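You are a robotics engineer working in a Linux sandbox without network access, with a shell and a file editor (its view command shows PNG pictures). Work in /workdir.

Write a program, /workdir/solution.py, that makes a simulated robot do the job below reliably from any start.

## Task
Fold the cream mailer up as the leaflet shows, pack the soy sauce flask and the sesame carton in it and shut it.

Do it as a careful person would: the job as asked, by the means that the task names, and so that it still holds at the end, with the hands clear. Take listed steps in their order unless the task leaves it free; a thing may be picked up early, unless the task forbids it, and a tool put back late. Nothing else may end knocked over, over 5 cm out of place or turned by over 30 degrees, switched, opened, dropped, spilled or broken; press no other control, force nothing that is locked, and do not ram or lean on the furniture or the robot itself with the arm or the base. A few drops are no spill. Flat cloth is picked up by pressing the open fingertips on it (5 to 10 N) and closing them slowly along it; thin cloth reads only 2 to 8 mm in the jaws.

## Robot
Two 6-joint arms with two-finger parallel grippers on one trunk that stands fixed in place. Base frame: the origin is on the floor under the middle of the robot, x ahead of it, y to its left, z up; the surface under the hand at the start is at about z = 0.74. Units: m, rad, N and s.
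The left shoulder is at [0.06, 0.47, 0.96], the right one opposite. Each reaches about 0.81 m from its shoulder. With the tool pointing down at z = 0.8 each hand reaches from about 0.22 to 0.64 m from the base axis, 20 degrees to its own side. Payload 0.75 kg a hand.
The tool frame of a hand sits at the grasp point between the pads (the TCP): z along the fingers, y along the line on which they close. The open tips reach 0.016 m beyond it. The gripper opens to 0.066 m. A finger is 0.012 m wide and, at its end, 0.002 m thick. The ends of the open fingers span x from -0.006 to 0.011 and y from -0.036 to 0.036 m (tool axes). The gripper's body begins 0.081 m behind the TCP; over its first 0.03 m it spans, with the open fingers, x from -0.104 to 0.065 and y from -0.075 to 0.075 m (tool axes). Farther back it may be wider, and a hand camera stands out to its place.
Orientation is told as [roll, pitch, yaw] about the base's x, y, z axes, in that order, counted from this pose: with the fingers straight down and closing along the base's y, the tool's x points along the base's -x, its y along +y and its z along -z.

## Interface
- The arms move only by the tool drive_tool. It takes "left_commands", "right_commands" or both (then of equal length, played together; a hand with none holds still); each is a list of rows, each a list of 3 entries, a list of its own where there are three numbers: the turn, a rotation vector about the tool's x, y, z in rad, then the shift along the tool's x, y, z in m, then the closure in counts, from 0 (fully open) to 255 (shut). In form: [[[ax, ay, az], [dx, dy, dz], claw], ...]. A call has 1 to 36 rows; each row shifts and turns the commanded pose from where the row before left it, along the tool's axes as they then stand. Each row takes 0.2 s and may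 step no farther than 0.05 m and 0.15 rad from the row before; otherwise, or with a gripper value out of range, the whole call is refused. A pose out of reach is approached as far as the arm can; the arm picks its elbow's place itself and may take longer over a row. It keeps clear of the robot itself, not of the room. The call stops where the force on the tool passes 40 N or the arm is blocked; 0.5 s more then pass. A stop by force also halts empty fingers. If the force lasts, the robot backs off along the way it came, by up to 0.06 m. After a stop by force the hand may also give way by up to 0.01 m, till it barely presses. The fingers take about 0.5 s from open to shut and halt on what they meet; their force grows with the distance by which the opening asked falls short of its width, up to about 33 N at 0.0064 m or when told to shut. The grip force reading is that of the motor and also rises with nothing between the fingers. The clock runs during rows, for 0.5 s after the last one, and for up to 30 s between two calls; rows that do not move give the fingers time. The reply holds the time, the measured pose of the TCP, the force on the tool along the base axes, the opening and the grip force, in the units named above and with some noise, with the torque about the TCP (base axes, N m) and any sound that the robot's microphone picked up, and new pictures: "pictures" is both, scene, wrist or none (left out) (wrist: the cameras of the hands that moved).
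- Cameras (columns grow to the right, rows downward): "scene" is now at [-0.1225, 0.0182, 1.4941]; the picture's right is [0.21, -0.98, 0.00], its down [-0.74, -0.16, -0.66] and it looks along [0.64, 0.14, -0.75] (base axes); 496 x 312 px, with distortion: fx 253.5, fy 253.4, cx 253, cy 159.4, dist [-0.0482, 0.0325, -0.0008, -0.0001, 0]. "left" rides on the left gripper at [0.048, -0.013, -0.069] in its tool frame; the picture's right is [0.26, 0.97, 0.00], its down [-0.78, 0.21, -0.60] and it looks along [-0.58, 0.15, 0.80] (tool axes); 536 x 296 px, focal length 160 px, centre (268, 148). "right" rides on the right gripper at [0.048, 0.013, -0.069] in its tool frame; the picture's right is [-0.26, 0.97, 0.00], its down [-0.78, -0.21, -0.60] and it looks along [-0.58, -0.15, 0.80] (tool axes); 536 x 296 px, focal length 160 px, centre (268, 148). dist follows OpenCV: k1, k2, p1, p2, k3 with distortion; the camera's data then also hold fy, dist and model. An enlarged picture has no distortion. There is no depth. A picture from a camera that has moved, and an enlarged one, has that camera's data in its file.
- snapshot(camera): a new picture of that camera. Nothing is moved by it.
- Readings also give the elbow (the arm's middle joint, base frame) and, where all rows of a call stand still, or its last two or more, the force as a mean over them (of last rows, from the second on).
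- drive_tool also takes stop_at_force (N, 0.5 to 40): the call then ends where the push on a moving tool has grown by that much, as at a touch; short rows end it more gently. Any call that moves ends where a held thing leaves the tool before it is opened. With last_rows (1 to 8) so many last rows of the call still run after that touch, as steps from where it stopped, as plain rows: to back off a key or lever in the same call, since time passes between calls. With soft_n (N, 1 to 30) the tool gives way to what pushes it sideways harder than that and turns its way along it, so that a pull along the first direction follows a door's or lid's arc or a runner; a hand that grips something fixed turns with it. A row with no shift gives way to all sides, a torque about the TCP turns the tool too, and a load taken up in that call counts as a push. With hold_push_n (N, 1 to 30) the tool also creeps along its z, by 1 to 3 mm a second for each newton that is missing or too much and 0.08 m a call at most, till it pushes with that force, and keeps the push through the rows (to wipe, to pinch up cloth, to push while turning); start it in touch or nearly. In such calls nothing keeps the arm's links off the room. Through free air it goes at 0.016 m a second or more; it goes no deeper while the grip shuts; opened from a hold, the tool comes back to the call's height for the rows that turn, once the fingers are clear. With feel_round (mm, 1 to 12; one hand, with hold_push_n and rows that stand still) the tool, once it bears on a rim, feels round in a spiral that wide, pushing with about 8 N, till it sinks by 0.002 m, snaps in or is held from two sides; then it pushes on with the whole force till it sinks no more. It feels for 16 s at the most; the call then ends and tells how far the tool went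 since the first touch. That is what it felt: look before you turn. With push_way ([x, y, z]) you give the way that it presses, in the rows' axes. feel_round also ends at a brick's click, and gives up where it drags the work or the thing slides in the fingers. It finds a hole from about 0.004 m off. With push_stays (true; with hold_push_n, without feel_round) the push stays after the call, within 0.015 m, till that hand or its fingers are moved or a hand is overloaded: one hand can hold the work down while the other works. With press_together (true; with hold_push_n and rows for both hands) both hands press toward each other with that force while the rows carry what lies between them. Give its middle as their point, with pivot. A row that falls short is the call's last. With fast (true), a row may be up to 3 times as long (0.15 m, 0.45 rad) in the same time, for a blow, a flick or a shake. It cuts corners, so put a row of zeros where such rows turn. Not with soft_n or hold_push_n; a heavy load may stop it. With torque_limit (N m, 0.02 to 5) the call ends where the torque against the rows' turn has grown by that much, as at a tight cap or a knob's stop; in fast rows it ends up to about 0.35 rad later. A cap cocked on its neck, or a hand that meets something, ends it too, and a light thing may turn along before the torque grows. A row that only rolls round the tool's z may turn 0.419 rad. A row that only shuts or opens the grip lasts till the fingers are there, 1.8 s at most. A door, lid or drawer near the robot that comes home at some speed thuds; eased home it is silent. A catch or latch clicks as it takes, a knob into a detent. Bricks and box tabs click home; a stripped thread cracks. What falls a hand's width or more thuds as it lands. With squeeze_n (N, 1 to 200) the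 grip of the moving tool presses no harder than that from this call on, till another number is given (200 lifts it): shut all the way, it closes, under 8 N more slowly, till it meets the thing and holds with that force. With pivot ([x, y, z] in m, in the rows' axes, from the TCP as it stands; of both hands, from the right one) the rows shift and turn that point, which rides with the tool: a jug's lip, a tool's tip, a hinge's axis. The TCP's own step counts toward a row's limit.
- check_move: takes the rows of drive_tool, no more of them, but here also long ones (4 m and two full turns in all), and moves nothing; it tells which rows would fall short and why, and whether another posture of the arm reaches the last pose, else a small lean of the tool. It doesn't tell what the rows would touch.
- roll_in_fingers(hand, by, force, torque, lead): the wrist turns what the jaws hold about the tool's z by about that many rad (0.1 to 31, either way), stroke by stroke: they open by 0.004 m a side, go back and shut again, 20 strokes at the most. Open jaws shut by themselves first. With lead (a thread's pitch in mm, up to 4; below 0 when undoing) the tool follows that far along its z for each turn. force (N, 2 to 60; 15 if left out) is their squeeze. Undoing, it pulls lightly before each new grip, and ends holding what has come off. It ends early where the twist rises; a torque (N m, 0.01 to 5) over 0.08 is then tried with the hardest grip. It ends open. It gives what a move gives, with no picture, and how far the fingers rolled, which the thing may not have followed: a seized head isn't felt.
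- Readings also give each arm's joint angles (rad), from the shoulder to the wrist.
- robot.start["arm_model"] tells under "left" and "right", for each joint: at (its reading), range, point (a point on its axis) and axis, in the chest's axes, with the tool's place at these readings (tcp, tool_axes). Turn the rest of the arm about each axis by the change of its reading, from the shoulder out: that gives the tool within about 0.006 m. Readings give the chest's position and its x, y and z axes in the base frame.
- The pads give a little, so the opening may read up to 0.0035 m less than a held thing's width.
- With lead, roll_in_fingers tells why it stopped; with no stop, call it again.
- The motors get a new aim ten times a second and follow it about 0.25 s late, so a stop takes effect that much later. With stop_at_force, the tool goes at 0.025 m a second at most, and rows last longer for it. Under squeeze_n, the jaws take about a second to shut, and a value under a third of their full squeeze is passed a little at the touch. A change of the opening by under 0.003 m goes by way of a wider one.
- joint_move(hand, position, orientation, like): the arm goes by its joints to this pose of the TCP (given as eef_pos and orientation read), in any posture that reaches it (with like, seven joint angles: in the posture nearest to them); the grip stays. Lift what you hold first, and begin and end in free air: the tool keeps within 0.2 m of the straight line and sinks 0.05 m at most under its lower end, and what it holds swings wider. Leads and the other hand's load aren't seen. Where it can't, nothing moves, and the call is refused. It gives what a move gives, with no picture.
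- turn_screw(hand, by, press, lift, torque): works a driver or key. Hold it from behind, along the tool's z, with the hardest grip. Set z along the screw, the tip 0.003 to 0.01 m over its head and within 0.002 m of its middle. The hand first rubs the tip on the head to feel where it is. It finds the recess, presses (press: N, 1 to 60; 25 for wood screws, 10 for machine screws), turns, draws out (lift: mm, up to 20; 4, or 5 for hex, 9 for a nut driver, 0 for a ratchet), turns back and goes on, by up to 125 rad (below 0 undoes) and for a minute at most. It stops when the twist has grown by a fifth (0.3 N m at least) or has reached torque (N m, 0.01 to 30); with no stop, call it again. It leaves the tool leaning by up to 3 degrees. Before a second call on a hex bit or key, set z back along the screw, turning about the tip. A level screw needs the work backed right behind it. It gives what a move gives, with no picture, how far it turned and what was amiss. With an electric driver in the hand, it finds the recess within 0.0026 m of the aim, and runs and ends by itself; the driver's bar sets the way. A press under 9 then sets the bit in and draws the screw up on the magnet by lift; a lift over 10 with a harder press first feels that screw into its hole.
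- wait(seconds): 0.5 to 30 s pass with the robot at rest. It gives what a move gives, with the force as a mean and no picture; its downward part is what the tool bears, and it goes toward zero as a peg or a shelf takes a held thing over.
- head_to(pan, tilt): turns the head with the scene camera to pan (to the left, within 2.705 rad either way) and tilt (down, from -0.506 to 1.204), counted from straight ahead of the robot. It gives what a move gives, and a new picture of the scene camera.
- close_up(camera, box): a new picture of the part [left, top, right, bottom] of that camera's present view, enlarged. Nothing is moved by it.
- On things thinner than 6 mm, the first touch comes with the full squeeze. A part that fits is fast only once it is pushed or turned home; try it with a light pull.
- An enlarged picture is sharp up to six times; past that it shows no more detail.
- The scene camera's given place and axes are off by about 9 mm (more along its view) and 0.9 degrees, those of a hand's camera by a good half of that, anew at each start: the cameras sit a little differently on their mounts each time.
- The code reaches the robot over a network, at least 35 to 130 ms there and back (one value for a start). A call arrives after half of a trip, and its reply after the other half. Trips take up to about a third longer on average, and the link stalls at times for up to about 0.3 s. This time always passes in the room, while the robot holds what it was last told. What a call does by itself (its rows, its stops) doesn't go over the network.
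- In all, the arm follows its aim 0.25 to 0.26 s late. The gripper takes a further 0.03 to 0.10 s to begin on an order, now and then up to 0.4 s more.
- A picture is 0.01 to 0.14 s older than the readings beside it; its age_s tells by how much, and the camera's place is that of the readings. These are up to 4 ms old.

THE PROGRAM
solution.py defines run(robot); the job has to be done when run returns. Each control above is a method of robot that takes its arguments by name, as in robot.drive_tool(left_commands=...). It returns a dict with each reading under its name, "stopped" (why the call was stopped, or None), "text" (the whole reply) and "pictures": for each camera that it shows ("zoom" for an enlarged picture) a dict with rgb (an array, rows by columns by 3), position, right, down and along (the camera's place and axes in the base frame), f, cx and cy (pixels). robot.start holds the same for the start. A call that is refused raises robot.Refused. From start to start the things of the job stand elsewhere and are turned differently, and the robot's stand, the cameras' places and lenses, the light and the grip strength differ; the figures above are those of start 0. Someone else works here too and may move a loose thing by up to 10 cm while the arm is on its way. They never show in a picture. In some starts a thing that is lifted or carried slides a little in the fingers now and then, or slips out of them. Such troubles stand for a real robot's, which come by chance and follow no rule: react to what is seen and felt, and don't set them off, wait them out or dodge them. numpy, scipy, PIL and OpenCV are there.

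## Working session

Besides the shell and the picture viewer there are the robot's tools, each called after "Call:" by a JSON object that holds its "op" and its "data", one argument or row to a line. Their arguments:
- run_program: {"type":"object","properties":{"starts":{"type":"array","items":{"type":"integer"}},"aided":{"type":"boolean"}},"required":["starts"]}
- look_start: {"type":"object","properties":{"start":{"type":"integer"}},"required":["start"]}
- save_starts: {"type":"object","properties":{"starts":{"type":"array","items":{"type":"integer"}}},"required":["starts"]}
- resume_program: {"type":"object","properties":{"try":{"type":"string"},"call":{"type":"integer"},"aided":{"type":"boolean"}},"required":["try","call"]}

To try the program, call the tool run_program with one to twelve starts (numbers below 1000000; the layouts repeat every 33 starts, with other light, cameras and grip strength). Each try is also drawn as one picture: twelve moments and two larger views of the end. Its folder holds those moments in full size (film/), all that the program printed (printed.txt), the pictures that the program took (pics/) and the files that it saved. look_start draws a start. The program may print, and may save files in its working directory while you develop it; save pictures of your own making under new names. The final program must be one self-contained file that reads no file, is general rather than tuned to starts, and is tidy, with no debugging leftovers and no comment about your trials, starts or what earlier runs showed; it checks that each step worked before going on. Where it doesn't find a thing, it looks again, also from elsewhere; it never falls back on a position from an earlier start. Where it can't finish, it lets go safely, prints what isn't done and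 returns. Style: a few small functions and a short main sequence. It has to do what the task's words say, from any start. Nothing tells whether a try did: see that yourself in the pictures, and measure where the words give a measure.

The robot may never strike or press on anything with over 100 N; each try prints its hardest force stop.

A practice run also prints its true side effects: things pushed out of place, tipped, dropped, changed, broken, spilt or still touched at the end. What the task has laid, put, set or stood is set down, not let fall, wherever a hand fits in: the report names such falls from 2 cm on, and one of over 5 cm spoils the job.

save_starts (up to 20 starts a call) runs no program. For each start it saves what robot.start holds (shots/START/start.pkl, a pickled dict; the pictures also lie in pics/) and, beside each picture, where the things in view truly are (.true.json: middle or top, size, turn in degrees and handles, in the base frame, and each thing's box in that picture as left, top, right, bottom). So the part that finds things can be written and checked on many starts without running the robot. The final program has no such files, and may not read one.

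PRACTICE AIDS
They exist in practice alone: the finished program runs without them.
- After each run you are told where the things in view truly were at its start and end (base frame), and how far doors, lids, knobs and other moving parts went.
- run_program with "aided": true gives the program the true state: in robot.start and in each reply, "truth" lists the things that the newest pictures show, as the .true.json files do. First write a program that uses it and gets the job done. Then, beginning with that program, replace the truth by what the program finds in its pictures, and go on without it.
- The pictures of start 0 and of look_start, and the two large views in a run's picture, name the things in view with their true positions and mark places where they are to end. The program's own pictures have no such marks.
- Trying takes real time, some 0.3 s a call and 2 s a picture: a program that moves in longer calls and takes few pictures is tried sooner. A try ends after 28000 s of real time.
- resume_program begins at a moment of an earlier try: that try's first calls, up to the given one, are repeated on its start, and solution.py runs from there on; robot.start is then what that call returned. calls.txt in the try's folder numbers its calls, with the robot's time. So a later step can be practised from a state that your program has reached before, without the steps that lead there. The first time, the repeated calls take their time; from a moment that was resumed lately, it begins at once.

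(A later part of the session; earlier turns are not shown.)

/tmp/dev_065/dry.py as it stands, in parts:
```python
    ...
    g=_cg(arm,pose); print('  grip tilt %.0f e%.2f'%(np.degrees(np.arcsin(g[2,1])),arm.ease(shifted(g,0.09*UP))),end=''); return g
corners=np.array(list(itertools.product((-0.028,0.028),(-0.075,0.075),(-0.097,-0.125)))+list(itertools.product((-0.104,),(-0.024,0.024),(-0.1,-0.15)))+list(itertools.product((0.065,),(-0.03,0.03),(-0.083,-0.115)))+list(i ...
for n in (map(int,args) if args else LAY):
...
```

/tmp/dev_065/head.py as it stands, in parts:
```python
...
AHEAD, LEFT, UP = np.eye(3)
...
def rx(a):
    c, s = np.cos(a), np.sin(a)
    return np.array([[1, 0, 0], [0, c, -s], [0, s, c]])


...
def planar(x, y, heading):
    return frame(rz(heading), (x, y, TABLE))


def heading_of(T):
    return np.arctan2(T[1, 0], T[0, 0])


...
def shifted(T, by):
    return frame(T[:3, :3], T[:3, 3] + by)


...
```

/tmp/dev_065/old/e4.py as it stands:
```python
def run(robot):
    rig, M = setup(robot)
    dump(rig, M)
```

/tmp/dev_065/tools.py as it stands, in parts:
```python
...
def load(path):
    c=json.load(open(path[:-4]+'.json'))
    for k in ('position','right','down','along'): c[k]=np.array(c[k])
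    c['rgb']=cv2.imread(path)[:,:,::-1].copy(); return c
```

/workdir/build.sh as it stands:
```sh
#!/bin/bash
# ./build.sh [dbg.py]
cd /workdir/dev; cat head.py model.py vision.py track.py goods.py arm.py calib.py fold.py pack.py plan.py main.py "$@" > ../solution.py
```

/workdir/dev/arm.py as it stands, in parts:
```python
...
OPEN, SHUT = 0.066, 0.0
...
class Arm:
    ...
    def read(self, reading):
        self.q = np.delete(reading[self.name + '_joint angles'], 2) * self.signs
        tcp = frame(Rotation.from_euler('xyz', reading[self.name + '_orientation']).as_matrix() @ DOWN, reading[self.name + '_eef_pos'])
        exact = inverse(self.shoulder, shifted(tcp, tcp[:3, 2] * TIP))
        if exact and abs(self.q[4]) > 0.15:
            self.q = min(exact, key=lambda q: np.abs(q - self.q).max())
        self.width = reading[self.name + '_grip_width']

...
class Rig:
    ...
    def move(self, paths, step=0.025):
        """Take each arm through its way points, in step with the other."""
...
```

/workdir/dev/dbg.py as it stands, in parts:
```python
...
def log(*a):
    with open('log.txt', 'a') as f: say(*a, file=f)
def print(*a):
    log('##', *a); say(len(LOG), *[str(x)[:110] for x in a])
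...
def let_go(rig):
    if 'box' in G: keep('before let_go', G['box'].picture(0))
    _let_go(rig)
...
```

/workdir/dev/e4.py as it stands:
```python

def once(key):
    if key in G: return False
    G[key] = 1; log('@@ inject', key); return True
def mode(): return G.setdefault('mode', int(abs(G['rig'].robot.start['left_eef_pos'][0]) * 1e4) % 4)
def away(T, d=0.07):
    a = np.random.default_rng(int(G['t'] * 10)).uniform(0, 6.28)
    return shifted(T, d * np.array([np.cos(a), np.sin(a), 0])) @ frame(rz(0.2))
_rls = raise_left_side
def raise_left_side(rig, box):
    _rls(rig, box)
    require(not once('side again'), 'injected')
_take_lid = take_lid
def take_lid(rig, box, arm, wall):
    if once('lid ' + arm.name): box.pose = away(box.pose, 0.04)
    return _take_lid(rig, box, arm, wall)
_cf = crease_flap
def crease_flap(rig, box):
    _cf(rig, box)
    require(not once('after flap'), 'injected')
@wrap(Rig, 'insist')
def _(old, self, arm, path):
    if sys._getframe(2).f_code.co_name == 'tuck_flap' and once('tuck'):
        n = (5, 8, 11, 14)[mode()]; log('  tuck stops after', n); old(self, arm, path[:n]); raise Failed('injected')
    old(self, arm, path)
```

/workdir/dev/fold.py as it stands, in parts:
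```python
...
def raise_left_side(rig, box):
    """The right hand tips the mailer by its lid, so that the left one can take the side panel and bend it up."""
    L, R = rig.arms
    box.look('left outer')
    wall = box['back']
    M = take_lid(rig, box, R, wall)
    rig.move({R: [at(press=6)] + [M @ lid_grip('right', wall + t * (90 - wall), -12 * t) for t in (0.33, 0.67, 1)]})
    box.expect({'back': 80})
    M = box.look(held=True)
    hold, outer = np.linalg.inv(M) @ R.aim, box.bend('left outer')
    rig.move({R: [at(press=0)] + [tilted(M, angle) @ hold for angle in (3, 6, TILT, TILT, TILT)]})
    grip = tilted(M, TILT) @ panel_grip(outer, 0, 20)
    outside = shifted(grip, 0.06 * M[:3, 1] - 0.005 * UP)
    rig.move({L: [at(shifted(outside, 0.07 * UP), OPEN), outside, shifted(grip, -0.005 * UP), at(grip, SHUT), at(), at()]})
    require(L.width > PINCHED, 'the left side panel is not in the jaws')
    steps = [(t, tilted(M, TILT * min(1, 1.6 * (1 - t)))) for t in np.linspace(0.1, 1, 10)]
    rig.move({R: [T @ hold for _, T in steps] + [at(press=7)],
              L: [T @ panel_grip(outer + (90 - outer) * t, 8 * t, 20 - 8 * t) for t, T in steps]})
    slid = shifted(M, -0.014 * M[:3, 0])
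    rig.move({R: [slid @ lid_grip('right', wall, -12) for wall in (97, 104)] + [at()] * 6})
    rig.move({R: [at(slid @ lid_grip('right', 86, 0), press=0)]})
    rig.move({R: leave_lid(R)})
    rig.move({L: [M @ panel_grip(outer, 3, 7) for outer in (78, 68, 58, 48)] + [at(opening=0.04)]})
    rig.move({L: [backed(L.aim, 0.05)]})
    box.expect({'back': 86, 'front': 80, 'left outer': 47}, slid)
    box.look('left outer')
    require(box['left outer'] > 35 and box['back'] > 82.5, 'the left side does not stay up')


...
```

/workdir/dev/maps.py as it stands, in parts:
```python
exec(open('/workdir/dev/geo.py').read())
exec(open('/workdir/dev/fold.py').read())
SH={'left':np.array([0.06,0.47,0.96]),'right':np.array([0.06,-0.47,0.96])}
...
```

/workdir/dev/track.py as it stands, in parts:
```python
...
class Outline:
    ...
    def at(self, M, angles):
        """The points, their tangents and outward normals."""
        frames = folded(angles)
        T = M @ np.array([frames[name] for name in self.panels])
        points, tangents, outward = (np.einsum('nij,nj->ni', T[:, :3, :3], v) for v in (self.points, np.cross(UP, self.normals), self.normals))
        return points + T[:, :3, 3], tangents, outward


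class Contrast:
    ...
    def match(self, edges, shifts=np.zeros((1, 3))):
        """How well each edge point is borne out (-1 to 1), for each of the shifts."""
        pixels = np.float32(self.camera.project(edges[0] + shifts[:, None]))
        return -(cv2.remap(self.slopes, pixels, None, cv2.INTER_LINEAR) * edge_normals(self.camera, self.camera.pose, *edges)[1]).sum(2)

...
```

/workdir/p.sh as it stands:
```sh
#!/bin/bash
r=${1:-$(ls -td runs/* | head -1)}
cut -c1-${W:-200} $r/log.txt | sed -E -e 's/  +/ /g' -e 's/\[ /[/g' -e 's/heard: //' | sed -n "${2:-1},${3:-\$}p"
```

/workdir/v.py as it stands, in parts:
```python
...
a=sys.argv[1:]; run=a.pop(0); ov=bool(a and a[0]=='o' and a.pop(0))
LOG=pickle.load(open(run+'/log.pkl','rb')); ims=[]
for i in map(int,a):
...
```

```bash
cd /workdir; export OMP_NUM_THREADS=1
python3 - <<'E'
s=open('dev/fold.py').read()
old="""    outside = shifted(grip, 0.06 * M[:3, 1] - 0.005 * UP)
    rig.move({L: [at(shifted(outside, 0.07 * UP), OPEN), outside, shifted(grip, -0.005 * UP), at(grip, SHUT), at(), at()]})
"""
new="""    _, out, up = (M[:3, :3] @ rx(np.radians(outer))).T
    outside = shifted(grip, 0.06 * out - 0.005 * up)
    rig.move({L: [at(shifted(outside, 0.07 * np.cos(np.radians(outer)) * UP), OPEN), outside, shifted(grip, -0.005 * up), at(grip, SHUT), at(), at()]})
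"""
assert old in s
s=s.replace(old,new)
open('dev/fold.py','w').write(s)
E
./build.sh
cat > /tmp/retry.py <<'E'
import re
s=open('/workdir/dev/dry.py').read()
s=s.replace("corners=np","_r=raise_left_side\ndef raise_left_side(rig,box):\n    _r(rig,box); let_go(rig); _r(rig,box)\ncorners=np",1)
exec(s)
E
python3 /tmp/retry.py 10 8 3 5 2>&1 | cut -c1-250; W=170 ./p.sh runs/069_start10 | sed -n 20,60p
```

```text
== 10  430,180,-14 e0.32 c43  390,180,-13 e0.21 c49  355,115,13 e0.19 c71  grip tilt 0 e0.70  grip tilt 0 e0.76 least [(np.float64(0.13), 'put'), (np.float64(0.16), 'roll'), (np.float64(0.17), 'raise_ear')]  time 462
== 8  430,180,-14 e0.32 c122  390,180,-13 e0.21 c139  355,115,13 e0.19 c110  grip tilt 0 e0.73  grip tilt 0 e0.55 least [(np.float64(0.11), 'raise_ear'), (np.float64(0.13), 'put'), (np.float64(0.16), 'roll')]  time 464
== 3  430,180,-14 e0.32 c122  390,180,-13 e0.21 c150  355,115,13 e0.19 c137  grip tilt 0 e0.76  grip tilt 0 e0.75 least [(np.float64(0.13), 'put'), (np.float64(0.16), 'roll'), (np.float64(0.16), 'take_ear')]  time 461
== 5  443,230,-14 e0.29 c16  372,203,-16 e0.19 c16  355,115,13 e0.19 c40  grip tilt 0 e0.48  grip tilt 0 e0.71 least [(np.float64(0.1), 'hold_panel'), (np.float64(0.1), 'leave_panel'), (np.float64(0.12), 'raise_left_side')]  time 469
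13 LOOK raise_ear:915 148s d=-1,-0,0.2 t0 | L-90,120,71 w66.1 fit 0.96 
14 LOOK raise_ear:927 161s d=-0,-0,0.2 t0 lfe=28 | L-91,132,86 w66.2 fit 0.94 
 bite -2.4 True 50.9
15 LOOK raise_wall:994 197s d=-1,-0,0.4 t0 lfe=4 f=88 b=80 rfe=-12 | L-51,181,78 w44.6 fit 0.90 f?87 
16 LOOK fold_left_ears:1041 197s d=-1,-0,0.4 t0 | L-51,181,78 w44.6 fit 0.91 
17 LOOK hold_panel:1005 204s d=-1,-1,0.4 t0 | L-52,180,79 w44.6 R-1,-190,104 w65.9 fit 0.91 
18 LOOK hold_panel:1007 209s d=-1,-1,0.5 t0 | L-52,179,79 w44.6 R-1,-189,6 w65.8 fit 0.87 
19 LOOK fold_left_ears:1047 227s d=-1,-0,0.5 t0 lbe=90 | L31,164,102 w0.0 R-1,-189,6 w65.8 fit 0.87 lbe?90 rbe?-17 
20 LOOK fold_left_ears:1047 244s d=-1,0,0.4 t0 lfe=94 | L-29,164,103 w0.0 R-1,-189,6 w65.8 fit 0.87 lfe?95 rbe?-18 
21 LOOK raise_left_side:1090 249s d=-0,-0,0.2 t0 f=73 b=72 | L-28,165,104 w0.0 fit 0.94 lo?1 
@@ inject lid right
22 LOOK take_lid:1064 253s d=-0,0,0.2 t0 | L-28,165,105 w0.0 R127,-188,175 w65.9 fit 0.95 
23 LOOK take_lid:1064 255s d=-0,-0,0.2 t0 | L-27,165,105 w0.0 R101,-172,173 w65.9 fit 0.92 
24 LOOK raise_left_side:1095 261s d=-1,-0,-0.1 t0 b=79 | L-30,164,106 w0.0 R84,-64,132 w1.5 fit 0.94 
25 LOOK raise_left_side:1112 283s d=-1,-0,0.2 t0 lo=48 | L-14,193,129 w39.5 R74,-171,151 w39.7 fit 0.92 lo?49 
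@@ inject side again
## raise_left_side: injected
26 before let_go 283s d=-1,-0,0.2 t0 | L-14,193,129 w39.5 R74,-171,151 w39.7 
27 LOOK raise_left_side:1090 299s d=-0,-0,0.5 t0 f=81 b=85 | L-124,256,261 w64.7 fit 0.95 lo?49 
28 LOOK take_lid:1064 307s d=-0,-0,-0.0 t0 | L-124,256,261 w64.7 R71,-172,181 w64.6 fit 0.94 
29 LOOK raise_left_side:1095 312s d=-0,-1,0.0 t0 b=81 | L-123,256,261 w64.7 R82,-64,132 w1.6 fit 0.89 
## raise_left_side: the left side panel is not in the jaws
30 before let_go 319s d=-6,-24,1.9 t3 | L-17,140,141 w0.1 R78,-88,139 w1.6 
31 LOOK raise_left_side:1090 334s d=-0,-0,0.1 t0 | fit 0.92 lo?48 
32 LOOK take_lid:1064 342s d=-0,-0,-0.3 t0 | R90,-172,177 w64.9 fit 0.92 
33 LOOK raise_left_side:1095 347s d=-1,-0,0.1 t0 | R83,-64,131 w1.6 fit 0.92 
## raise_left_side: the left side panel is not in the jaws
34 before let_go 354s d=-10,-26,1.8 t2 | L-16,142,141 w0.0 R74,-90,138 w1.6 
35 LOOK raise_left_side:1090 370s d=-1,-0,0.0 t0 | fit 0.91 lo?48 
36 LOOK take_lid:1064 377s d=-1,-1,0.0 t0 | R90,-171,178 w64.9 fit 0.92 
37 LOOK raise_left_side:1095 383s d=-0,-1,0.0 t0 | R84,-64,132 w1.7 fit 0.94 
## raise_left_side: the left side panel is not in the jaws
38 before let_go 389s d=-12,-26,2.2 t3 | L-17,141,141 w0.0 R74,-90,138 w1.7 
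39 LOOK raise_left_side:1090 404s d=-0,-1,-0.1 t0 | fit 0.93 lo?47 
40 LOOK take_lid:1064 411s d=-0,-1,0.2 t0 | R90,-173,178 w65.6 fit 0.91 
41 LOOK raise_left_side:1095 417s d=-0,-1,-0.2 t0 | R83,-64,132 w1.6 fit 0.90 
## raise_left_side: the left side panel is not in the jaws
42 before let_go 424s d=-13,-26,1.6 t3 | L-17,141,140 w0.1 R73,-90,139 w1.6 
## Not done: folding the mailer, packing the flask, packing the carton, shutting the mailer (the left side panel is not in the jaws).
```

```bash
cd /workdir; ./build.sh dbg.py e4.py
```

```text
(no output)
```

Call:
{"op": "run_program", "data": {
  "starts": [10,8,3,5],
  "aided": true
}}

```text
start 10: the program ran to its end; ended at 739 s after 408 calls; force stops 2, the hardest at 40 N; side effects: none; picture: runs/070_start10/film.png
truly, at the start (base frame, m): cream mailer middle [0.368, 0.177, 0.741], turned -80.0 degrees; soy sauce flask middle [0.444, -0.21, 0.759], turned -160.0 degrees; cream mailer inside top [0.372, 0.178, 0.743], turned -80.0 degrees; sesame carton middle [0.362, -0.239, 0.758], turned -167.0 degrees; cream mailer back wall middle [0.459, 0.193, 0.741], turned to -0.0 degrees (shut 90.0, open 0.0); cream mailer front wall middle [0.277, 0.161, 0.741], turned to 0.0 degrees (shut 90.0, open 0.0); cream mailer left outer wall middle [0.345, 0.307, 0.741], turned to -0.0 degrees (shut 90.0, open 0.0); cream mailer left back ear middle [0.436, 0.312, 0.741], turned to 0.0 degrees (shut 90.0, open 0.0); cream mailer left front ear middle [0.257, 0.281, 0.741], turned to -0.0 degrees (shut 90.0, open 0.0); cream mailer left wall top middle [0.338, 0.343, 0.741], turned to 0.0 degrees (shut 90.0, open 0.0); cream mailer right outer wall middle [0.391, 0.047, 0.741], turned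 to -0.0 degrees (shut 90.0, open 0.0); cream mailer right back ear middle [0.479, 0.073, 0.741], turned to 0.0 degrees (shut 90.0, open 0.0); cream mailer right front ear middle [0.299, 0.042, 0.741], turned to -0.0 degrees (shut 90.0, open 0.0); cream mailer lid middle [0.548, 0.209, 0.741], turned to -0.0 degrees (shut 90.0, open 0.0); cream mailer left inner wall middle [0.332, 0.379, 0.741], turned to 0.0 degrees (shut 90.0, open 0.0); cream mailer right wall top middle [0.397, 0.011, 0.741], turned to 0.0 degrees (shut 90.0, open 0.0)
truly, at the end (base frame, m): cream mailer middle [0.362, 0.115, 0.741], turned -77.0 degrees; soy sauce flask middle [0.368, 0.113, 0.754], turned -166.0 degrees; cream mailer inside top [0.366, 0.116, 0.743], turned -77.0 degrees; sesame carton middle [0.37, 0.116, 0.775], turned 14.0 degrees; cream mailer left wall top middle [0.341, 0.208, 0.809], turned to 84.4 degrees (shut 90.0, open 0.0); cream mailer left outer wall middle [0.34, 0.211, 0.775], turned to 89.6 degrees (shut 90.0, open 0.0); cream mailer left inner wall middle [0.342, 0.204, 0.776], turned to 95.0 degrees (shut 90.0, open 0.0); cream mailer left front ear middle [0.306, 0.2, 0.776], turned to 89.5 degrees (shut 90.0, open 0.0); cream mailer left lid wing middle [0.345, 0.195, 0.782], turned to 101.2 degrees (shut 90.0, open 0.0); yellow board middle [0.403, -0.221, 0.744], turned -163.0 degrees; cream mailer lid middle [0.362, 0.115, 0.806], turned to 91.2 degrees (shut 90.0, open 0.0); cream mailer back wall middle [0.419, 0.128, 0.775], turned to 91.1 degrees (shut 90.0, open 0.0); cream mailer tuck flap middle [0.307, 0.102, 0.774], turned to 88.3 degrees (shut 90.0, open 0.0); cream mailer front wall middle [0.302, 0.101, 0.775], turned to 84.9 degrees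 (shut 90.0, open 0.0)
truly, parts that move: cream mailer back wall turns from 90 (shut) to 0 (open) degrees: -0 at the start, -0.3 to 147.1 on the way, 91.1 at the end; cream mailer front wall turns from 90 (shut) to 0 (open) degrees: 0 at the start, -0.1 to 147.2 on the way, 84.9 at the end; cream mailer left outer wall turns from 90 (shut) to 0 (open) degrees: -0 at the start, -0 to 90.4 on the way, 89.6 at the end; cream mailer left back ear turns from 90 (shut) to 0 (open) degrees: 0 at the start, -25.2 to 152.5 on the way, 89.5 at the end; cream mailer left front ear turns from 90 (shut) to 0 (open) degrees: -0 at the start, -24.5 to 157.4 on the way, 89.5 at the end; cream mailer left wall top turns from 90 (shut) to 0 (open) degrees: 0 at the start, 0 to 98.4 on the way, 84.4 at the end; cream mailer right outer wall turns from 90 (shut) to 0 (open) degrees: -0 at the start, -0.2 to 90.4 on the way, 89.6 at the end; cream mailer right back ear turns from 90 (shut) to 0 (open) degrees: 0 at the start, -26.3 to 143.1 on the way, 89.5 at the end
7 raise_wall: a move was stopped: stopped in row 6 (left hand): the force on the tool passed its limit at 40 N (
11 raise_wall: a move was stopped: stopped in row 6 (left hand): the force on the tool passed its limit at 40 N (
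30 raise_left_side: injected
90 fold_wings_and_flap: injected
101 shut_lid: injected

start 8: the program ran to its end; ended at 698 s after 383 calls; force stops 0; side effects: none; picture: runs/070_start8/film.png
truly, at the start (base frame, m): cream mailer middle [0.331, 0.117, 0.741], turned -85.0 degrees; soy sauce flask middle [0.384, -0.302, 0.759], turned -20.0 degrees; cream mailer inside top [0.335, 0.118, 0.743], turned -85.0 degrees; sesame carton middle [0.464, -0.334, 0.758], turned -27.0 degrees; cream mailer right inner wall middle [0.347, -0.087, 0.741], turned to 0.0 degrees (shut 90.0, open 0.0); yellow board middle [0.422, -0.321, 0.744], turned -23.0 degrees; cream mailer right wall top middle [0.344, -0.051, 0.741], turned to 0.0 degrees (shut 90.0, open 0.0); cream mailer right outer wall middle [0.341, -0.014, 0.741], turned to -0.0 degrees (shut 90.0, open 0.0); cream mailer front wall middle [0.239, 0.11, 0.741], turned to 0.0 degrees (shut 90.0, open 0.0); cream mailer right front ear middle [0.25, -0.011, 0.741], turned to -0.0 degrees (shut 90.0, open 0.0); cream mailer right back ear middle [0.431, 0.004, 0.741], turned to 0.0 degrees (shut 90.0, open 0.0); cream mailer back wall middle [0.423, 0.125, 0.741], turned to -0.0 degrees (shut 90.0, open 0.0); cream mailer left front ear middle [0.23, 0.231, 0.741], turned to -0.0 degrees (shut 90.0, open 0.0); cream mailer right lid wing middle [0.523, 0.02, 0.741], turned to 0.0 degrees (shut 90.0, open 0.0); cream mailer left outer wall middle [0.32, 0.249, 0.741], turned to -0.0 degrees (shut 90.0, open 0.0); cream mailer left back ear middle [0.412, 0.245, 0.741], turned to 0.0 degrees (shut 90.0, open 0.0)
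truly, at the end (base frame, m): cream mailer middle [0.342, 0.106, 0.741], turned -76.0 degrees; soy sauce flask middle [0.345, 0.114, 0.754], turned -165.0 degrees; cream mailer inside top [0.346, 0.107, 0.743], turned -76.0 degrees; sesame carton middle [0.348, 0.113, 0.775], turned -165.0 degrees; cream mailer left wall top middle [0.318, 0.198, 0.809], turned to 83.0 degrees (shut 90.0, open 0.0); yellow board middle [0.422, -0.321, 0.744], turned -23.0 degrees; cream mailer left outer wall middle [0.317, 0.201, 0.775], turned to 89.6 degrees (shut 90.0, open 0.0); cream mailer left inner wall middle [0.319, 0.194, 0.776], turned to 96.4 degrees (shut 90.0, open 0.0); cream mailer left front ear middle [0.283, 0.189, 0.776], turned to 89.5 degrees (shut 90.0, open 0.0); cream mailer left lid wing middle [0.322, 0.185, 0.782], turned to 101.1 degrees (shut 90.0, open 0.0); cream mailer lid middle [0.342, 0.106, 0.806], turned to 91.2 degrees (shut 90.0, open 0.0); cream mailer back wall middle [0.398, 0.12, 0.775], turned to 91.1 degrees (shut 90.0, open 0.0); cream mailer tuck flap middle [0.287, 0.092, 0.774], turned to 88.3 degrees (shut 90.0, open 0.0); cream mailer front wall middle [0.282, 0.09, 0.775], turned to 84.7 degrees (shut 90.0, open 0.0)
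truly, parts that move: cream mailer right inner wall turns from 90 (shut) to 0 (open) degrees: 0 at the start, 0 to 109.3 on the way, 88.1 at the end; cream mailer right wall top turns from 90 (shut) to 0 (open) degrees: 0 at the start, -0.5 to 92 on the way, 91.3 at the end; cream mailer right outer wall turns from 90 (shut) to 0 (open) degrees: -0 at the start, -0.4 to 90.4 on the way, 89.6 at the end; cream mailer front wall turns from 90 (shut) to 0 (open) degrees: 0 at the start, 0 to 146.8 on the way, 84.7 at the end; cream mailer right front ear turns from 90 (shut) to 0 (open) degrees: -0 at the start, -24.6 to 146.4 on the way, 89.5 at the end; cream mailer right back ear turns from 90 (shut) to 0 (open) degrees: 0 at the start, -26.4 to 145.7 on the way, 89.5 at the end; cream mailer back wall turns from 90 (shut) to 0 (open) degrees: -0 at the start, -0 to 147.1 on the way, 91.1 at the end; cream mailer left front ear turns from 90 (shut) to 0 (open) degrees: -0 at the start, -23.1 to 157.5 on the way, 89.5 at the end
24 raise_left_side: injected
88 fold_wings_and_flap: injected
99 shut_lid: injected

start 3: the program ran to its end; ended at 752 s after 408 calls; force stops 1, the hardest at 40 N; side effects: none; picture: runs/070_start3/film.png
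truly, at the start (base frame, m): cream mailer middle [0.301, 0.162, 0.741], turned -101.0 degrees; soy sauce flask middle [0.358, -0.365, 0.759], turned 99.0 degrees; cream mailer inside top [0.305, 0.161, 0.743], turned -101.0 degrees; sesame carton middle [0.346, -0.279, 0.758], turned 92.0 degrees; cream mailer right back ear middle [0.368, 0.025, 0.741], turned to 0.0 degrees (shut 90.0, open 0.0); cream mailer back wall middle [0.392, 0.144, 0.741], turned to -0.0 degrees (shut 90.0, open 0.0); cream mailer right outer wall middle [0.277, 0.032, 0.741], turned to -0.0 degrees (shut 90.0, open 0.0); cream mailer right wall top middle [0.27, -0.004, 0.741], turned to 0.0 degrees (shut 90.0, open 0.0); cream mailer right lid wing middle [0.461, 0.017, 0.741], turned to 0.0 degrees (shut 90.0, open 0.0); cream mailer lid middle [0.481, 0.127, 0.741], turned to -0.0 degrees (shut 90.0, open 0.0); cream mailer right inner wall middle [0.263, -0.04, 0.741], turned to 0.0 degrees (shut 90.0, open 0.0); cream mailer front wall middle [0.211, 0.179, 0.741], turned to 0.0 degrees (shut 90.0, open 0.0); cream mailer left back ear middle [0.413, 0.264, 0.741], turned to 0.0 degrees (shut 90.0, open 0.0); cream mailer left outer wall middle [0.326, 0.291, 0.741], turned to -0.0 degrees (shut 90.0, open 0.0); cream mailer left lid wing middle [0.503, 0.237, 0.741], turned to 0.0 degrees (shut 90.0, open 0.0); cream mailer tuck flap middle [0.567, 0.111, 0.741], turned to 0.0 degrees (shut 90.0, open 0.0)
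truly, at the end (base frame, m): cream mailer middle [0.37, 0.107, 0.741], turned -74.0 degrees; soy sauce flask middle [0.374, 0.111, 0.754], turned 14.0 degrees; cream mailer inside top [0.374, 0.108, 0.743], turned -74.0 degrees; sesame carton middle [0.378, 0.113, 0.775], turned 17.0 degrees; yellow board middle [0.355, -0.323, 0.744], turned 96.0 degrees; cream mailer left wall top middle [0.344, 0.198, 0.809], turned to 83.2 degrees (shut 90.0, open 0.0); cream mailer left outer wall middle [0.343, 0.201, 0.775], turned to 89.6 degrees (shut 90.0, open 0.0); cream mailer left inner wall middle [0.345, 0.195, 0.776], turned to 96.2 degrees (shut 90.0, open 0.0); cream mailer left lid wing middle [0.348, 0.189, 0.781], turned to 94.0 degrees (shut 90.0, open 0.0); cream mailer left front ear middle [0.31, 0.188, 0.776], turned to 89.5 degrees (shut 90.0, open 0.0); cream mailer lid middle [0.371, 0.107, 0.806], turned to 91.2 degrees (shut 90.0, open 0.0); cream mailer back wall middle [0.427, 0.123, 0.775], turned to 91.1 degrees (shut 90.0, open 0.0); teal t-shirt middle [0.637, -0.335, 0.781]; cream mailer tuck flap middle [0.316, 0.091, 0.774], turned to 88.3 degrees (shut 90.0, open 0.0); cream mailer front wall middle [0.311, 0.09, 0.775], turned to 84.6 degrees (shut 90.0, open 0.0); washing tub middle [0.645, -0.34, 0.775], turned 0.0 degrees
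truly, parts that move: cream mailer right back ear turns from 90 (shut) to 0 (open) degrees: 0 at the start, -25.4 to 145.4 on the way, 89.5 at the end; cream mailer back wall turns from 90 (shut) to 0 (open) degrees: -0 at the start, -0 to 146.8 on the way, 91.1 at the end; cream mailer right outer wall turns from 90 (shut) to 0 (open) degrees: -0 at the start, -0.1 to 90.4 on the way, 89.6 at the end; cream mailer right wall top turns from 90 (shut) to 0 (open) degrees: 0 at the start, -0.5 to 91.4 on the way, 90.4 at the end; cream mailer right lid wing turns from 90 (shut) to 0 (open) degrees: 0 at the start, 0 to 172 on the way, 103.2 at the end; cream mailer lid turns from 90 (shut) to 0 (open) degrees: -0 at the start, -3.4 to 91.2 on the way, 91.2 at the end; cream mailer right inner wall turns from 90 (shut) to 0 (open) degrees: 0 at the start, -0.2 to 109.7 on the way, 89 at the end; cream mailer front wall turns from 90 (shut) to 0 (open) degrees: 0 at the start, -0.1 to 146.9 on the way, 84.6 at the end
7 raise_wall: a move was stopped: stopped in row 3 (left hand): the force on the tool passed its limit at 40 N (
30 raise_left_side: injected
90 fold_wings_and_flap: injected
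101 shut_lid: injected

start 5: the program ran to its end; ended at 417 s after 222 calls; force stops 0; side effects: none; picture: runs/070_start5/film.png
truly, at the start (base frame, m): cream mailer middle [0.373, 0.225, 0.741], turned -75.0 degrees; soy sauce flask middle [0.447, -0.108, 0.759], turned -126.0 degrees; cream mailer inside top [0.376, 0.226, 0.743], turned -75.0 degrees; sesame carton middle [0.395, -0.178, 0.758], turned -133.0 degrees; yellow board middle [0.419, -0.14, 0.744], turned -129.0 degrees; cream mailer right inner wall middle [0.427, 0.027, 0.741], turned to 0.0 degrees (shut 90.0, open 0.0); cream mailer right wall top middle [0.417, 0.062, 0.741], turned to 0.0 degrees (shut 90.0, open 0.0); cream mailer right front ear middle [0.317, 0.084, 0.741], turned to -0.0 degrees (shut 90.0, open 0.0); cream mailer right outer wall middle [0.407, 0.098, 0.741], turned to -0.0 degrees (shut 90.0, open 0.0); cream mailer front wall middle [0.284, 0.201, 0.741], turned to 0.0 degrees (shut 90.0, open 0.0); cream mailer back wall middle [0.462, 0.25, 0.741], turned to -0.0 degrees (shut 90.0, open 0.0); cream mailer left outer wall middle [0.338, 0.352, 0.741], turned to -0.0 degrees (shut 90.0, open 0.0); cream mailer left front ear middle [0.253, 0.318, 0.741], turned to -0.0 degrees (shut 90.0, open 0.0); cream mailer right back ear middle [0.493, 0.132, 0.741], turned to 0.0 degrees (shut 90.0, open 0.0); cream mailer left back ear middle [0.428, 0.366, 0.741], turned to 0.0 degrees (shut 90.0, open 0.0); cream mailer left wall top middle [0.328, 0.388, 0.741], turned to 0.0 degrees (shut 90.0, open 0.0)
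truly, at the end (base frame, m): cream mailer middle [0.317, 0.187, 0.741], turned -108.0 degrees; soy sauce flask middle [0.449, -0.121, 0.759], turned -126.0 degrees; cream mailer inside top [0.321, 0.186, 0.743], turned -108.0 degrees; sesame carton middle [0.397, -0.19, 0.758], turned -133.0 degrees; cream mailer left inner wall middle [0.367, 0.343, 0.825], turned to 0.4 degrees (shut 90.0, open 0.0); cream mailer left wall top middle [0.361, 0.327, 0.793], turned to 14.8 degrees (shut 90.0, open 0.0); cream mailer left lid wing middle [0.421, 0.272, 0.865], turned to 0.0 degrees (shut 90.0, open 0.0); cream mailer left front ear middle [0.303, 0.289, 0.78], turned to 95.0 degrees (shut 90.0, open 0.0); cream mailer left outer wall middle [0.354, 0.303, 0.766], turned to 46.3 degrees (shut 90.0, open 0.0); cream mailer tuck flap middle [0.399, 0.161, 0.951], turned to -1.3 degrees (shut 90.0, open 0.0); cream mailer left back ear middle [0.38, 0.267, 0.776], turned to 89.7 degrees (shut 90.0, open 0.0); cream mailer lid middle [0.387, 0.165, 0.865], turned to -1.4 degrees (shut 90.0, open 0.0); cream mailer front wall middle [0.251, 0.208, 0.773], turned to 71.4 degrees (shut 90.0, open 0.0); cream mailer back wall middle [0.377, 0.168, 0.775], turned to 83.9 degrees (shut 90.0, open 0.0); cream mailer right lid wing middle [0.353, 0.058, 0.865], turned to 0.3 degrees (shut 90.0, open 0.0); yellow board middle [0.421, -0.154, 0.744], turned -129.0 degrees
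truly, parts that move: cream mailer right inner wall turns from 90 (shut) to 0 (open) degrees: 0 at the start, 0 to 2.7 on the way, 1.1 at the end; cream mailer right wall top turns from 90 (shut) to 0 (open) degrees: 0 at the start, -0.3 to 4.8 on the way, 1 at the end; cream mailer right front ear turns from 90 (shut) to 0 (open) degrees: -0 at the start, -14.1 to 0.1 on the way, -1.1 at the end; cream mailer right outer wall turns from 90 (shut) to 0 (open) degrees: -0 at the start, -1.5 to 2.7 on the way, 0.4 at the end; cream mailer front wall turns from 90 (shut) to 0 (open) degrees: 0 at the start, -0.5 to 143.1 on the way, 71.4 at the end; cream mailer back wall turns from 90 (shut) to 0 (open) degrees: -0 at the start, -0 to 144.8 on the way, 83.9 at the end; cream mailer left outer wall turns from 90 (shut) to 0 (open) degrees: -0 at the start, -10.5 to 87.4 on the way, 46.3 at the end; cream mailer left front ear turns from 90 (shut) to 0 (open) degrees: -0 at the start, -13.8 to 161.3 on the way, 95 at the end
22 raise_left_side: injected
30 roll_left_side: a move was stopped: right hand out of reach, approached as far as the arm can: row 5 (row 5: t
36 roll_left_side: a move was stopped: right hand out of reach, approached as far as the arm can: row 5 (row 5: t
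42 roll_left_side: a move was stopped: right hand out of reach, approached as far as the arm can: row 5 (row 5: t
48 roll_left_side: a move was stopped: right hand out of reach, approached as far as the arm can: row 5 (row 5: t
54 roll_left_side: a move was stopped: right hand out of reach, approached as far as the arm can: row 5 (row 5: t
57 Not done: folding the mailer, packing the flask, packing the carton, shutting the mailer (a move was stopped:
```

```bash
cd /workdir; W=190 ./p.sh runs/070_start5 | sed -n 1,62p; grep -n -i "out of reach" runs/070_start5/calls.txt | head -3 | cut -c1-600; cat runs/070_start5/printed.txt | head
```

```text
0 LOOK calibrate:871 5s d=-0,0,0.0 t0 | L-13,234,261 w65.9 fit 0.99 
1 LOOK calibrate:880 31s d=-0,0,0.0 t0 | L-14,232,261 w65.9 fit 0.98 
2 LOOK calibrate:871 31s d=-0,-0,0.0 t0 | L-14,228,263 w65.9 fit 0.98 
3 LOOK calibrate:880 55s d=-0,-0,-0.0 t0 | L-15,229,263 w65.9 fit 0.99 
 place [0.446 0.242] -14.0 ease 0.27 clear 0.018 from 0.31
 place [0.361 0.205] -16.0 ease 0.20 clear 0.016 from 0.22
 place [0.355 0.115] 13.0 ease 0.21 clear 0.028 from 0.21
4 LOOK raise_wall:986 55s d=-0,-0,-0.0 t0 | L-15,229,263 w65.9 fit 0.98 b?-0 
5 LOOK raise_ear:915 62s d=-0,0,0.0 t0 | L89,119,71 w65.9 fit 0.97 
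6 LOOK raise_ear:927 75s d=-0,-0,-0.0 t0 lbe=27 | L88,134,86 w65.9 fit 0.98 
 bite -2.4 True 51.0
7 LOOK raise_wall:994 112s d=-0,-0,-0.1 t0 lbe=4 b=85 rbe=-8 | L51,178,79 w44.6 fit 0.91 b?85 
8 LOOK raise_wall:986 112s d=-0,-1,-0.1 t0 | L51,178,79 w44.6 fit 0.92 f?-0 
9 LOOK raise_ear:915 118s d=-0,-0,-0.0 t0 | L-90,120,72 w63.6 fit 0.95 
10 LOOK raise_ear:927 131s d=-0,-0,-0.1 t0 lfe=28 | L-92,133,88 w66.3 fit 0.92 
 bite -2.4 True 51.3
11 LOOK raise_wall:994 166s d=-1,-0,0.1 t0 lfe=3 f=85 b=77 | L-55,180,79 w45.2 fit 0.90 f?85 
12 LOOK fold_left_ears:1041 166s d=-1,-0,0.1 t0 | L-55,180,79 w45.2 fit 0.91 
13 LOOK hold_panel:1005 173s d=-1,-0,-0.0 t0 | L-56,179,80 w45.2 R-1,-190,103 w66.1 fit 0.88 
14 LOOK hold_panel:1007 177s d=-1,-0,-0.0 t0 | L-56,178,80 w45.2 R-1,-190,5 w66.1 fit 0.84 
15 LOOK fold_left_ears:1047 195s d=-1,-0,-0.0 t0 lbe=90 | L31,164,104 w0.0 R-2,-190,5 w66.1 fit 0.85 lbe?89 
16 LOOK fold_left_ears:1047 211s d=-1,-0,-0.0 t0 lfe=95 | L-29,163,104 w0.0 R-2,-190,5 w66.1 fit 0.83 lfe?96 
17 LOOK raise_left_side:1090 216s d=-0,-0,-0.1 t0 f=71 b=72 | L-28,163,105 w0.0 fit 0.92 lo?1 
@@ inject lid right
18 LOOK take_lid:1064 220s d=-0,-0,-0.0 t0 | L-27,163,106 w0.0 R107,-174,177 w66.1 fit 0.93 
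19 LOOK take_lid:1064 222s d=-0,-0,0.0 t0 | L-27,164,106 w0.0 R103,-172,173 w66.1 fit 0.93 
20 LOOK raise_left_side:1095 228s d=-1,-0,-0.4 t0 b=78 | L-31,162,106 w0.0 R86,-64,133 w2.0 fit 0.90 
21 LOOK raise_left_side:1113 250s d=-1,-0,-0.1 t0 lt=16 lo=37 | L-11,210,132 w40.0 R81,-156,151 w39.9 fit 0.79 lo?44 
@@ inject side again
## raise_left_side: injected
22 before let_go 250s d=-1,-0,-0.1 t0 | L-11,210,132 w40.0 R81,-156,151 w39.9 
23 LOOK raise_left_side:1090 266s d=-1,-1,-0.2 t0 b=84 | L-110,239,261 w64.9 fit 0.80 lo?44 
24 LOOK take_lid:1064 275s d=-1,-1,-0.2 t0 | L-110,239,261 w64.9 R73,-173,180 w65.2 fit 0.78 
25 LOOK raise_left_side:1095 280s d=0,-1,-0.6 t0 | L-107,240,261 w64.9 R82,-63,132 w2.0 fit 0.81 
26 LOOK raise_left_side:1113 300s d=0,-0,-0.5 t0 lo=46 | L-17,196,129 w39.9 R74,-168,150 w40.2 fit 0.70 lo?55 
27 LOOK roll_left_side:1182 300s d=0,-0,-0.5 t0 | L-17,196,129 w39.9 R75,-168,150 w40.2 fit 0.73 lo?55 
28 LOOK hold_panel:1005 307s d=1,-0,-0.4 t0 | L-16,197,131 w39.9 R-1,-190,102 w64.0 fit 0.68 lo?55 
29 FAILED hold_panel:1005 310s d=1,-0,-0.4 t0 | L-15,197,132 w39.9 R0,-191,15 w64.0 
## roll_left_side: a move was stopped: right hand out of reach, approached as far as the arm can: row 5 (row 5: the arm would meet the robot's body; short by 0.006 m and 0.0 rad)
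30 before let_go 310s d=1,-0,-0.4 t0 | L-15,197,132 w39.9 R0,-191,15 w64.0 
31 FAILED let_go:802 318s d=1,-1,-0.4 t0 | L-96,242,262 w64.8 R0,-192,13 w64.0 
32 FAILED let_go:802 318s d=1,-1,-0.4 t0 | L-96,242,261 w64.8 R0,-192,13 w64.0 
33 LOOK roll_left_side:1182 324s d=0,-1,-0.5 t0 | L-96,242,261 w64.8 fit 0.73 lo?55 
34 LOOK hold_panel:1005 330s d=1,-1,-0.4 t0 | L-96,242,261 w64.8 R1,-189,104 w64.0 fit 0.69 
35 FAILED hold_panel:1005 333s d=1,-1,-0.4 t0 | L-96,242,261 w64.8 R0,-191,16 w64.0 
## roll_left_side: a move was stopped: right hand out of reach, approached as far as the arm can: row 5 (row 5: the arm would meet the robot's body; short by 0.005 m and 0.0 rad)
36 before let_go 333s d=1,-1,-0.4 t0 | L-96,242,261 w64.8 R0,-191,16 w64.0 
37 FAILED let_go:802 341s d=1,-1,-0.4 t0 | L-95,242,261 w64.8 R-1,-192,14 w64.0 
38 FAILED let_go:802 341s d=1,-1,-0.4 t0 | L-95,242,261 w64.8 R-1,-192,14 w64.0 
39 LOOK roll_left_side:1182 347s d=0,-1,-0.5 t0 | L-96,242,261 w64.8 fit 0.72 lo?55 
40 LOOK hold_panel:1005 353s d=1,-1,-0.5 t0 | L-96,242,260 w64.8 R1,-187,102 w64.0 fit 0.69 
41 FAILED hold_panel:1005 356s d=1,-1,-0.5 t0 | L-96,242,260 w64.8 R-1,-190,16 w64.0 
## roll_left_side: a move was stopped: right hand out of reach, approached as far as the arm can: row 5 (row 5: the arm would meet the robot's body; short by 0.005 m and 0.0 rad)
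42 before let_go 356s d=1,-1,-0.5 t0 | L-96,242,260 w64.8 R-1,-190,16 w64.0 
43 FAILED let_go:802 363s d=1,-1,-0.5 t0 | L-96,243,261 w64.8 R-1,-192,15 w64.0 
44 FAILED let_go:802 364s d=1,-1,-0.5 t0 | L-96,243,261 w64.8 R-1,-191,15 w64.0 
45 LOOK roll_left_side:1182 370s d=0,-1,-0.5 t0 | L-96,242,261 w64.8 fit 0.73 lo?55 
46 LOOK hold_panel:1005 376s d=1,-0,-0.4 t0 | L-96,242,260 w64.8 R1,-190,103 w64.0 fit 0.68 
47 FAILED hold_panel:1005 379s d=1,-0,-0.4 t0 | L-96,242,260 w64.8 R1,-189,16 w64.0 
## roll_left_side: a move was stopped: right hand out of reach, approached as far as the arm can: row 5 (row 5: the arm would meet the robot's body; short by 0.005 m and 0.0 rad)
48 before let_go 379s d=1,-0,-0.4 t0 | L-96,242,260 w64.8 R1,-189,16 w64.0 
49 FAILED let_go:802 387s d=1,-0,-0.4 t0 | L-96,243,261 w64.8 R0,-191,14 w64.0 
22 raise_left_side: injected
30 roll_left_side: a move was stopped: right hand out of reach, approached as far as the arm can: row 5 (row 5: t
36 roll_left_side: a move was stopped: right hand out of reach, approached as far as the arm can: row 5 (row 5: t
42 roll_left_side: a move was stopped: right hand out of reach, approached as far as the arm can: row 5 (row 5: t
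48 roll_left_side: a move was stopped: right hand out of reach, approached as far as the arm can: row 5 (row 5: t
54 roll_left_side: a move was stopped: right hand out of reach, approached as far as the arm can: row 5 (row 5: t
57 Not done: folding the mailer, packing the flask, packing the carton, shutting the mailer (a move was stopped: 
```

```bash
cd /workdir; for s in 10 3; do W=170 ./p.sh runs/070_start$s | sed -n 5,22p; echo; done; cat /tmp/bite.py
```

```text
 place [0.43 0.18] -15.0 ease 0.28 clear 0.044 from 0.28
 place [0.385 0.177] -14.0 ease 0.19 clear 0.048 from 0.16
 place [0.347 0.102] 12.0 ease 0.18 clear 0.076 from 0.11
4 LOOK raise_wall:986 57s d=-0,-0,-0.0 t0 | fit 0.96 b?-0 
5 LOOK raise_ear:915 64s d=-0,-0,0.0 t0 | L90,119,71 w65.8 fit 0.96 
 STOP row 6 (left ): the force on the tool passed its limit at 40 N (the rea
6 FAILED raise_ear:921 70s d=-0,-2,0.1 t0 | L90,124,2 w50.8 
## raise_wall: a move was stopped: stopped in row 6 (left hand): the force on the tool passed its limit at 40 N (the readings are from after the stop); the commanded pose
7 before let_go 70s d=-0,-2,0.1 t0 | L90,124,2 w50.8 
8 LOOK raise_wall:986 84s d=-0,0,0.0 t0 | fit 0.97 b?-0 
9 LOOK raise_ear:915 88s d=-0,0,0.0 t0 | L90,120,71 w65.7 fit 0.96 
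 STOP row 6 (left ): the force on the tool passed its limit at 40 N (the rea
10 FAILED raise_ear:921 94s d=-1,-3,-0.2 t0 | L89,123,2 w49.8 
## raise_wall: a move was stopped: stopped in row 6 (left hand): the force on the tool passed its limit at 40 N (the readings are from after the stop); the commanded pose
11 before let_go 94s d=-1,-3,-0.2 t0 | L89,123,2 w49.8 
12 LOOK raise_wall:986 108s d=-0,-1,0.3 t0 | fit 0.97 b?-0 
13 LOOK raise_ear:915 112s d=-0,-0,0.3 t0 | L90,120,71 w66.0 fit 0.98 
14 LOOK raise_ear:927 124s d=-0,-0,0.3 t0 lbe=27 | L90,134,86 w66.2 fit 0.95 

 place [0.43 0.18] -15.0 ease 0.27 clear 0.108 from 0.27
 place [0.39 0.18] -13.0 ease 0.19 clear 0.134 from 0.19
 place [0.355 0.115] 13.0 ease 0.22 clear 0.153 from 0.22
4 LOOK raise_wall:986 59s d=-0,-0,-0.0 t0 | fit 0.76 b?-0 
5 LOOK raise_ear:915 67s d=0,-0,0.0 t0 | L89,119,71 w66.0 fit 0.75 
 STOP row 3 (left ): the force on the tool passed its limit at 40 N (the rea
6 FAILED raise_ear:921 72s d=0,-1,0.0 t0 | L89,119,3 w58.0 
## raise_wall: a move was stopped: stopped in row 3 (left hand): the force on the tool passed its limit at 40 N (the readings are from after the stop); the commanded pose
7 before let_go 72s d=0,-1,0.0 t0 | L89,119,3 w58.0 
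8 LOOK raise_wall:986 86s d=1,-0,0.2 t0 | fit 0.76 b?-0 
9 LOOK raise_ear:915 90s d=0,-0,0.2 t0 | L89,119,72 w65.9 fit 0.74 
10 LOOK raise_ear:927 104s d=0,-0,0.2 t0 lbe=28 | L90,134,87 w66.1 fit 0.75 
 bite -2.4 True 48.8
11 LOOK raise_wall:994 142s d=1,-1,0.2 t0 lbe=4 b=86 | L52,178,78 w44.6 fit 0.94 b?87 
12 LOOK raise_wall:986 142s d=1,-1,0.2 t0 | L52,178,78 w44.6 fit 0.93 f?-1 
13 LOOK raise_ear:915 148s d=1,-1,0.0 t0 | L-89,120,71 w64.9 fit 0.94 
14 LOOK raise_ear:927 162s d=0,-1,0.1 t0 lfe=5 | L-89,136,87 w65.3 fit 0.93 
 bite -2.4 False 47.3

import sys,pickle,glob,re
exec(open('/workdir/dev/tv.py').read())
for run in sorted(glob.glob('runs/06[3-9]*')+glob.glob('runs/07*')):
    try: D=[d for d in pickle.load(open(run+'/data.pkl','rb')) if d[0]=='left']
    except Exception: continue
    out=[]
    for k in range(1,len(D)-2):
        if D[k][5] in (17.5,18) and D[k-1][5]==2:
            f=lambda d:'%.0f'%np.linalg.norm(d[3])
            ok=D[k+2][5]==14 and D[k+3][5]==0 and D[k+2][7]>0.0483
            stop=D[k+2][5]!=14
            out.append('%s/%s/%s w%.0f %s'%(f(D[k-1]),f(D[k]),f(D[k+1]),1000*D[k+1][7],'STOP' if stop else 'ok' if ok else 'miss'))
    print(run[5:].replace('_start',' ').ljust(9),' | '.join(out))
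```

```bash
cd /workdir; export OMP_NUM_THREADS=1; cat > /tmp/drift.py <<'E'
import sys,pickle,glob,re
exec(open('/workdir/dev/tv.py').read())
for run in sys.argv[1:]:
    LOG=pickle.load(open(run+'/log.pkl','rb'))
    pl=[l for l in open(run+'/log.txt') if 'place' in l][1]
    x,y,h=map(float,re.findall(r'-?\d+\.?\d*',pl)[:3]); P=planar(x,y,np.radians(h))
    out=[]
    for e in LOG:
        if re.match(r'LOOK (raise_left_side|roll_left_side|nudge)',e['label']):
            d=np.linalg.inv(P)@e['M']; tr={t['name'][13:]:t.get('now') for t in e['truth']}
            out.append('%d,%d,%d(b%.0f)'%(*(1000*d[:2,3]).round(),round(np.degrees(heading_of(d))),tr.get('back wall',0)))
    print(run[5:].replace('_start',' ').ljust(9),' '.join(out[:9]))
E
python3 /tmp/drift.py runs/068* runs/070*; python3 /tmp/bite.py
```

```text
068 204   20,1,2(b71) 21,1,1(b77) 4,-13,0(b0) 4,-13,0(b0) 6,-11,0(b0)
068 36    5,-5,4(b74) 5,-6,3(b79) -12,-16,2(b0) -12,-16,2(b0) -11,-16,2(b0)
068 42    7,-3,4(b70) 6,-4,3(b80) -8,-10,3(b0) -8,-10,3(b0) -8,-9,3(b0)
068 45    4,-3,3(b73) 4,-3,3(b80) -9,-7,2(b0) -9,-7,2(b0) -8,-6,1(b0)
068 49    4,-3,4(b74) 5,-2,3(b77) -10,-7,2(b0) -10,-7,2(b0) -8,-5,1(b0)
068 7     6,-4,5(b72) 6,-4,3(b77) -9,-7,3(b0) -9,-7,3(b0) -8,-4,2(b0)
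070 10    8,-2,5(b71) 9,-1,4(b79) -7,-2,4(b0) -7,-2,4(b86) -10,-4,3(b82) -25,-4,3(b0) -24,-4,3(b0) -23,-2,2(b0)
070 3     4,0,3(b75) 5,0,3(b80) -5,-2,2(b0) -5,-2,2(b86) -7,-4,2(b83) -21,-4,1(b0) -21,-4,1(b0) -19,-2,1(b0)
070 5     5,-4,2(b72) 5,-3,1(b78) -19,-20,0(b0) -19,-20,0(b84) -23,-21,-1(b81) -39,-25,-2(b0) -39,-26,-2(b0) -39,-25,-2(b84) -39,-25,-2(b84)
070 8     7,-3,4(b72) 8,-2,3(b77) -7,-10,2(b0) -7,-10,2(b86) -9,-12,1(b82) -23,-14,0(b0) -23,-14,0(b0) -22,-13,0(b0)
063 102   
063 137   
063 170   
063 204   
063 238   
063 272   
063 34    
063 68    
065 1000  13/19/4 w50 STOP | 9/21/16 w52 ok | 21/32/23 w52 ok
065 1001  7/25/15 w51 ok | 6/23/18 w52 miss | 9/22/17 w50 ok
065 1002  11/24/14 w52 ok | 14/23/17 w53 ok
065 1004  9/18/15 w50 ok | 12/21/20 w52 ok
065 1006  15/20/14 w50 ok | 15/25/21 w52 ok | 17/24/19 w49 miss | 20/23/20 w48 miss
065 1007  14/22/16 w52 ok | 12/23/15 w52 ok
065 1009  14/20/17 w52 ok | 21/26/18 w49 miss | 23/29/19 w53 miss | 18/23/21 w52 ok
065 1027  11/20/15 w52 ok | 15/21/18 w52 ok
066 204   9/24/17 w51 ok | 3/18/25 w52 ok
066 238   11/21/18 w52 ok | 11/21/19 w52 ok
066 4     6/20/15 w52 ok | 18/26/18 w53 ok
067 204   11/24/16 w51 ok | 6/18/24 w52 ok
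067 42    12/22/14 w52 ok | 10/21/15 w51 ok
067 51    11/20/17 w52 ok | 11/23/24 w52 ok
067 7     16/25/19 w53 ok | 21/25/19 w52 ok
068 204   9/24/18 w51 ok | 7/15/4 w50 STOP | 8/20/18 w52 ok
068 36    14/22/19 w52 ok | 8/19/19 w53 ok
068 42    10/22/15 w50 ok | 11/18/16 w51 ok
068 45    12/19/2 w59 STOP | 21/29/19 w51 ok | 18/30/23 w52 miss | 22/29/23 w53 miss | 12/21/19 w51 miss | 14/19/20 w48 miss
068 49    10/19/13 w51 ok | 17/24/18 w53 ok
068 7     9/20/18 w52 ok | 21/25/22 w52 ok
069 10    12/24/6 w54 STOP | 7/20/14 w52 ok | 17/20/21 w52 ok
069 3     12/19/17 w52 ok | 14/24/21 w53 ok
069 5     11/18/14 w52 ok | 14/20/19 w53 ok
069 8     10/21/17 w52 ok | 7/24/19 w53 ok
070 10    11/24/2 w51 STOP | 10/20/4 w50 STOP | 9/21/15 w52 ok | 9/21/15 w52 ok
070 3     13/20/5 w58 STOP | 12/20/18 w52 ok | 17/26/20 w52 miss | 20/26/21 w52 ok
070 5     11/19/16 w51 ok | 11/20/20 w54 ok
070 8     9/20/16 w51 ok | 6/21/17 w52 ok
```

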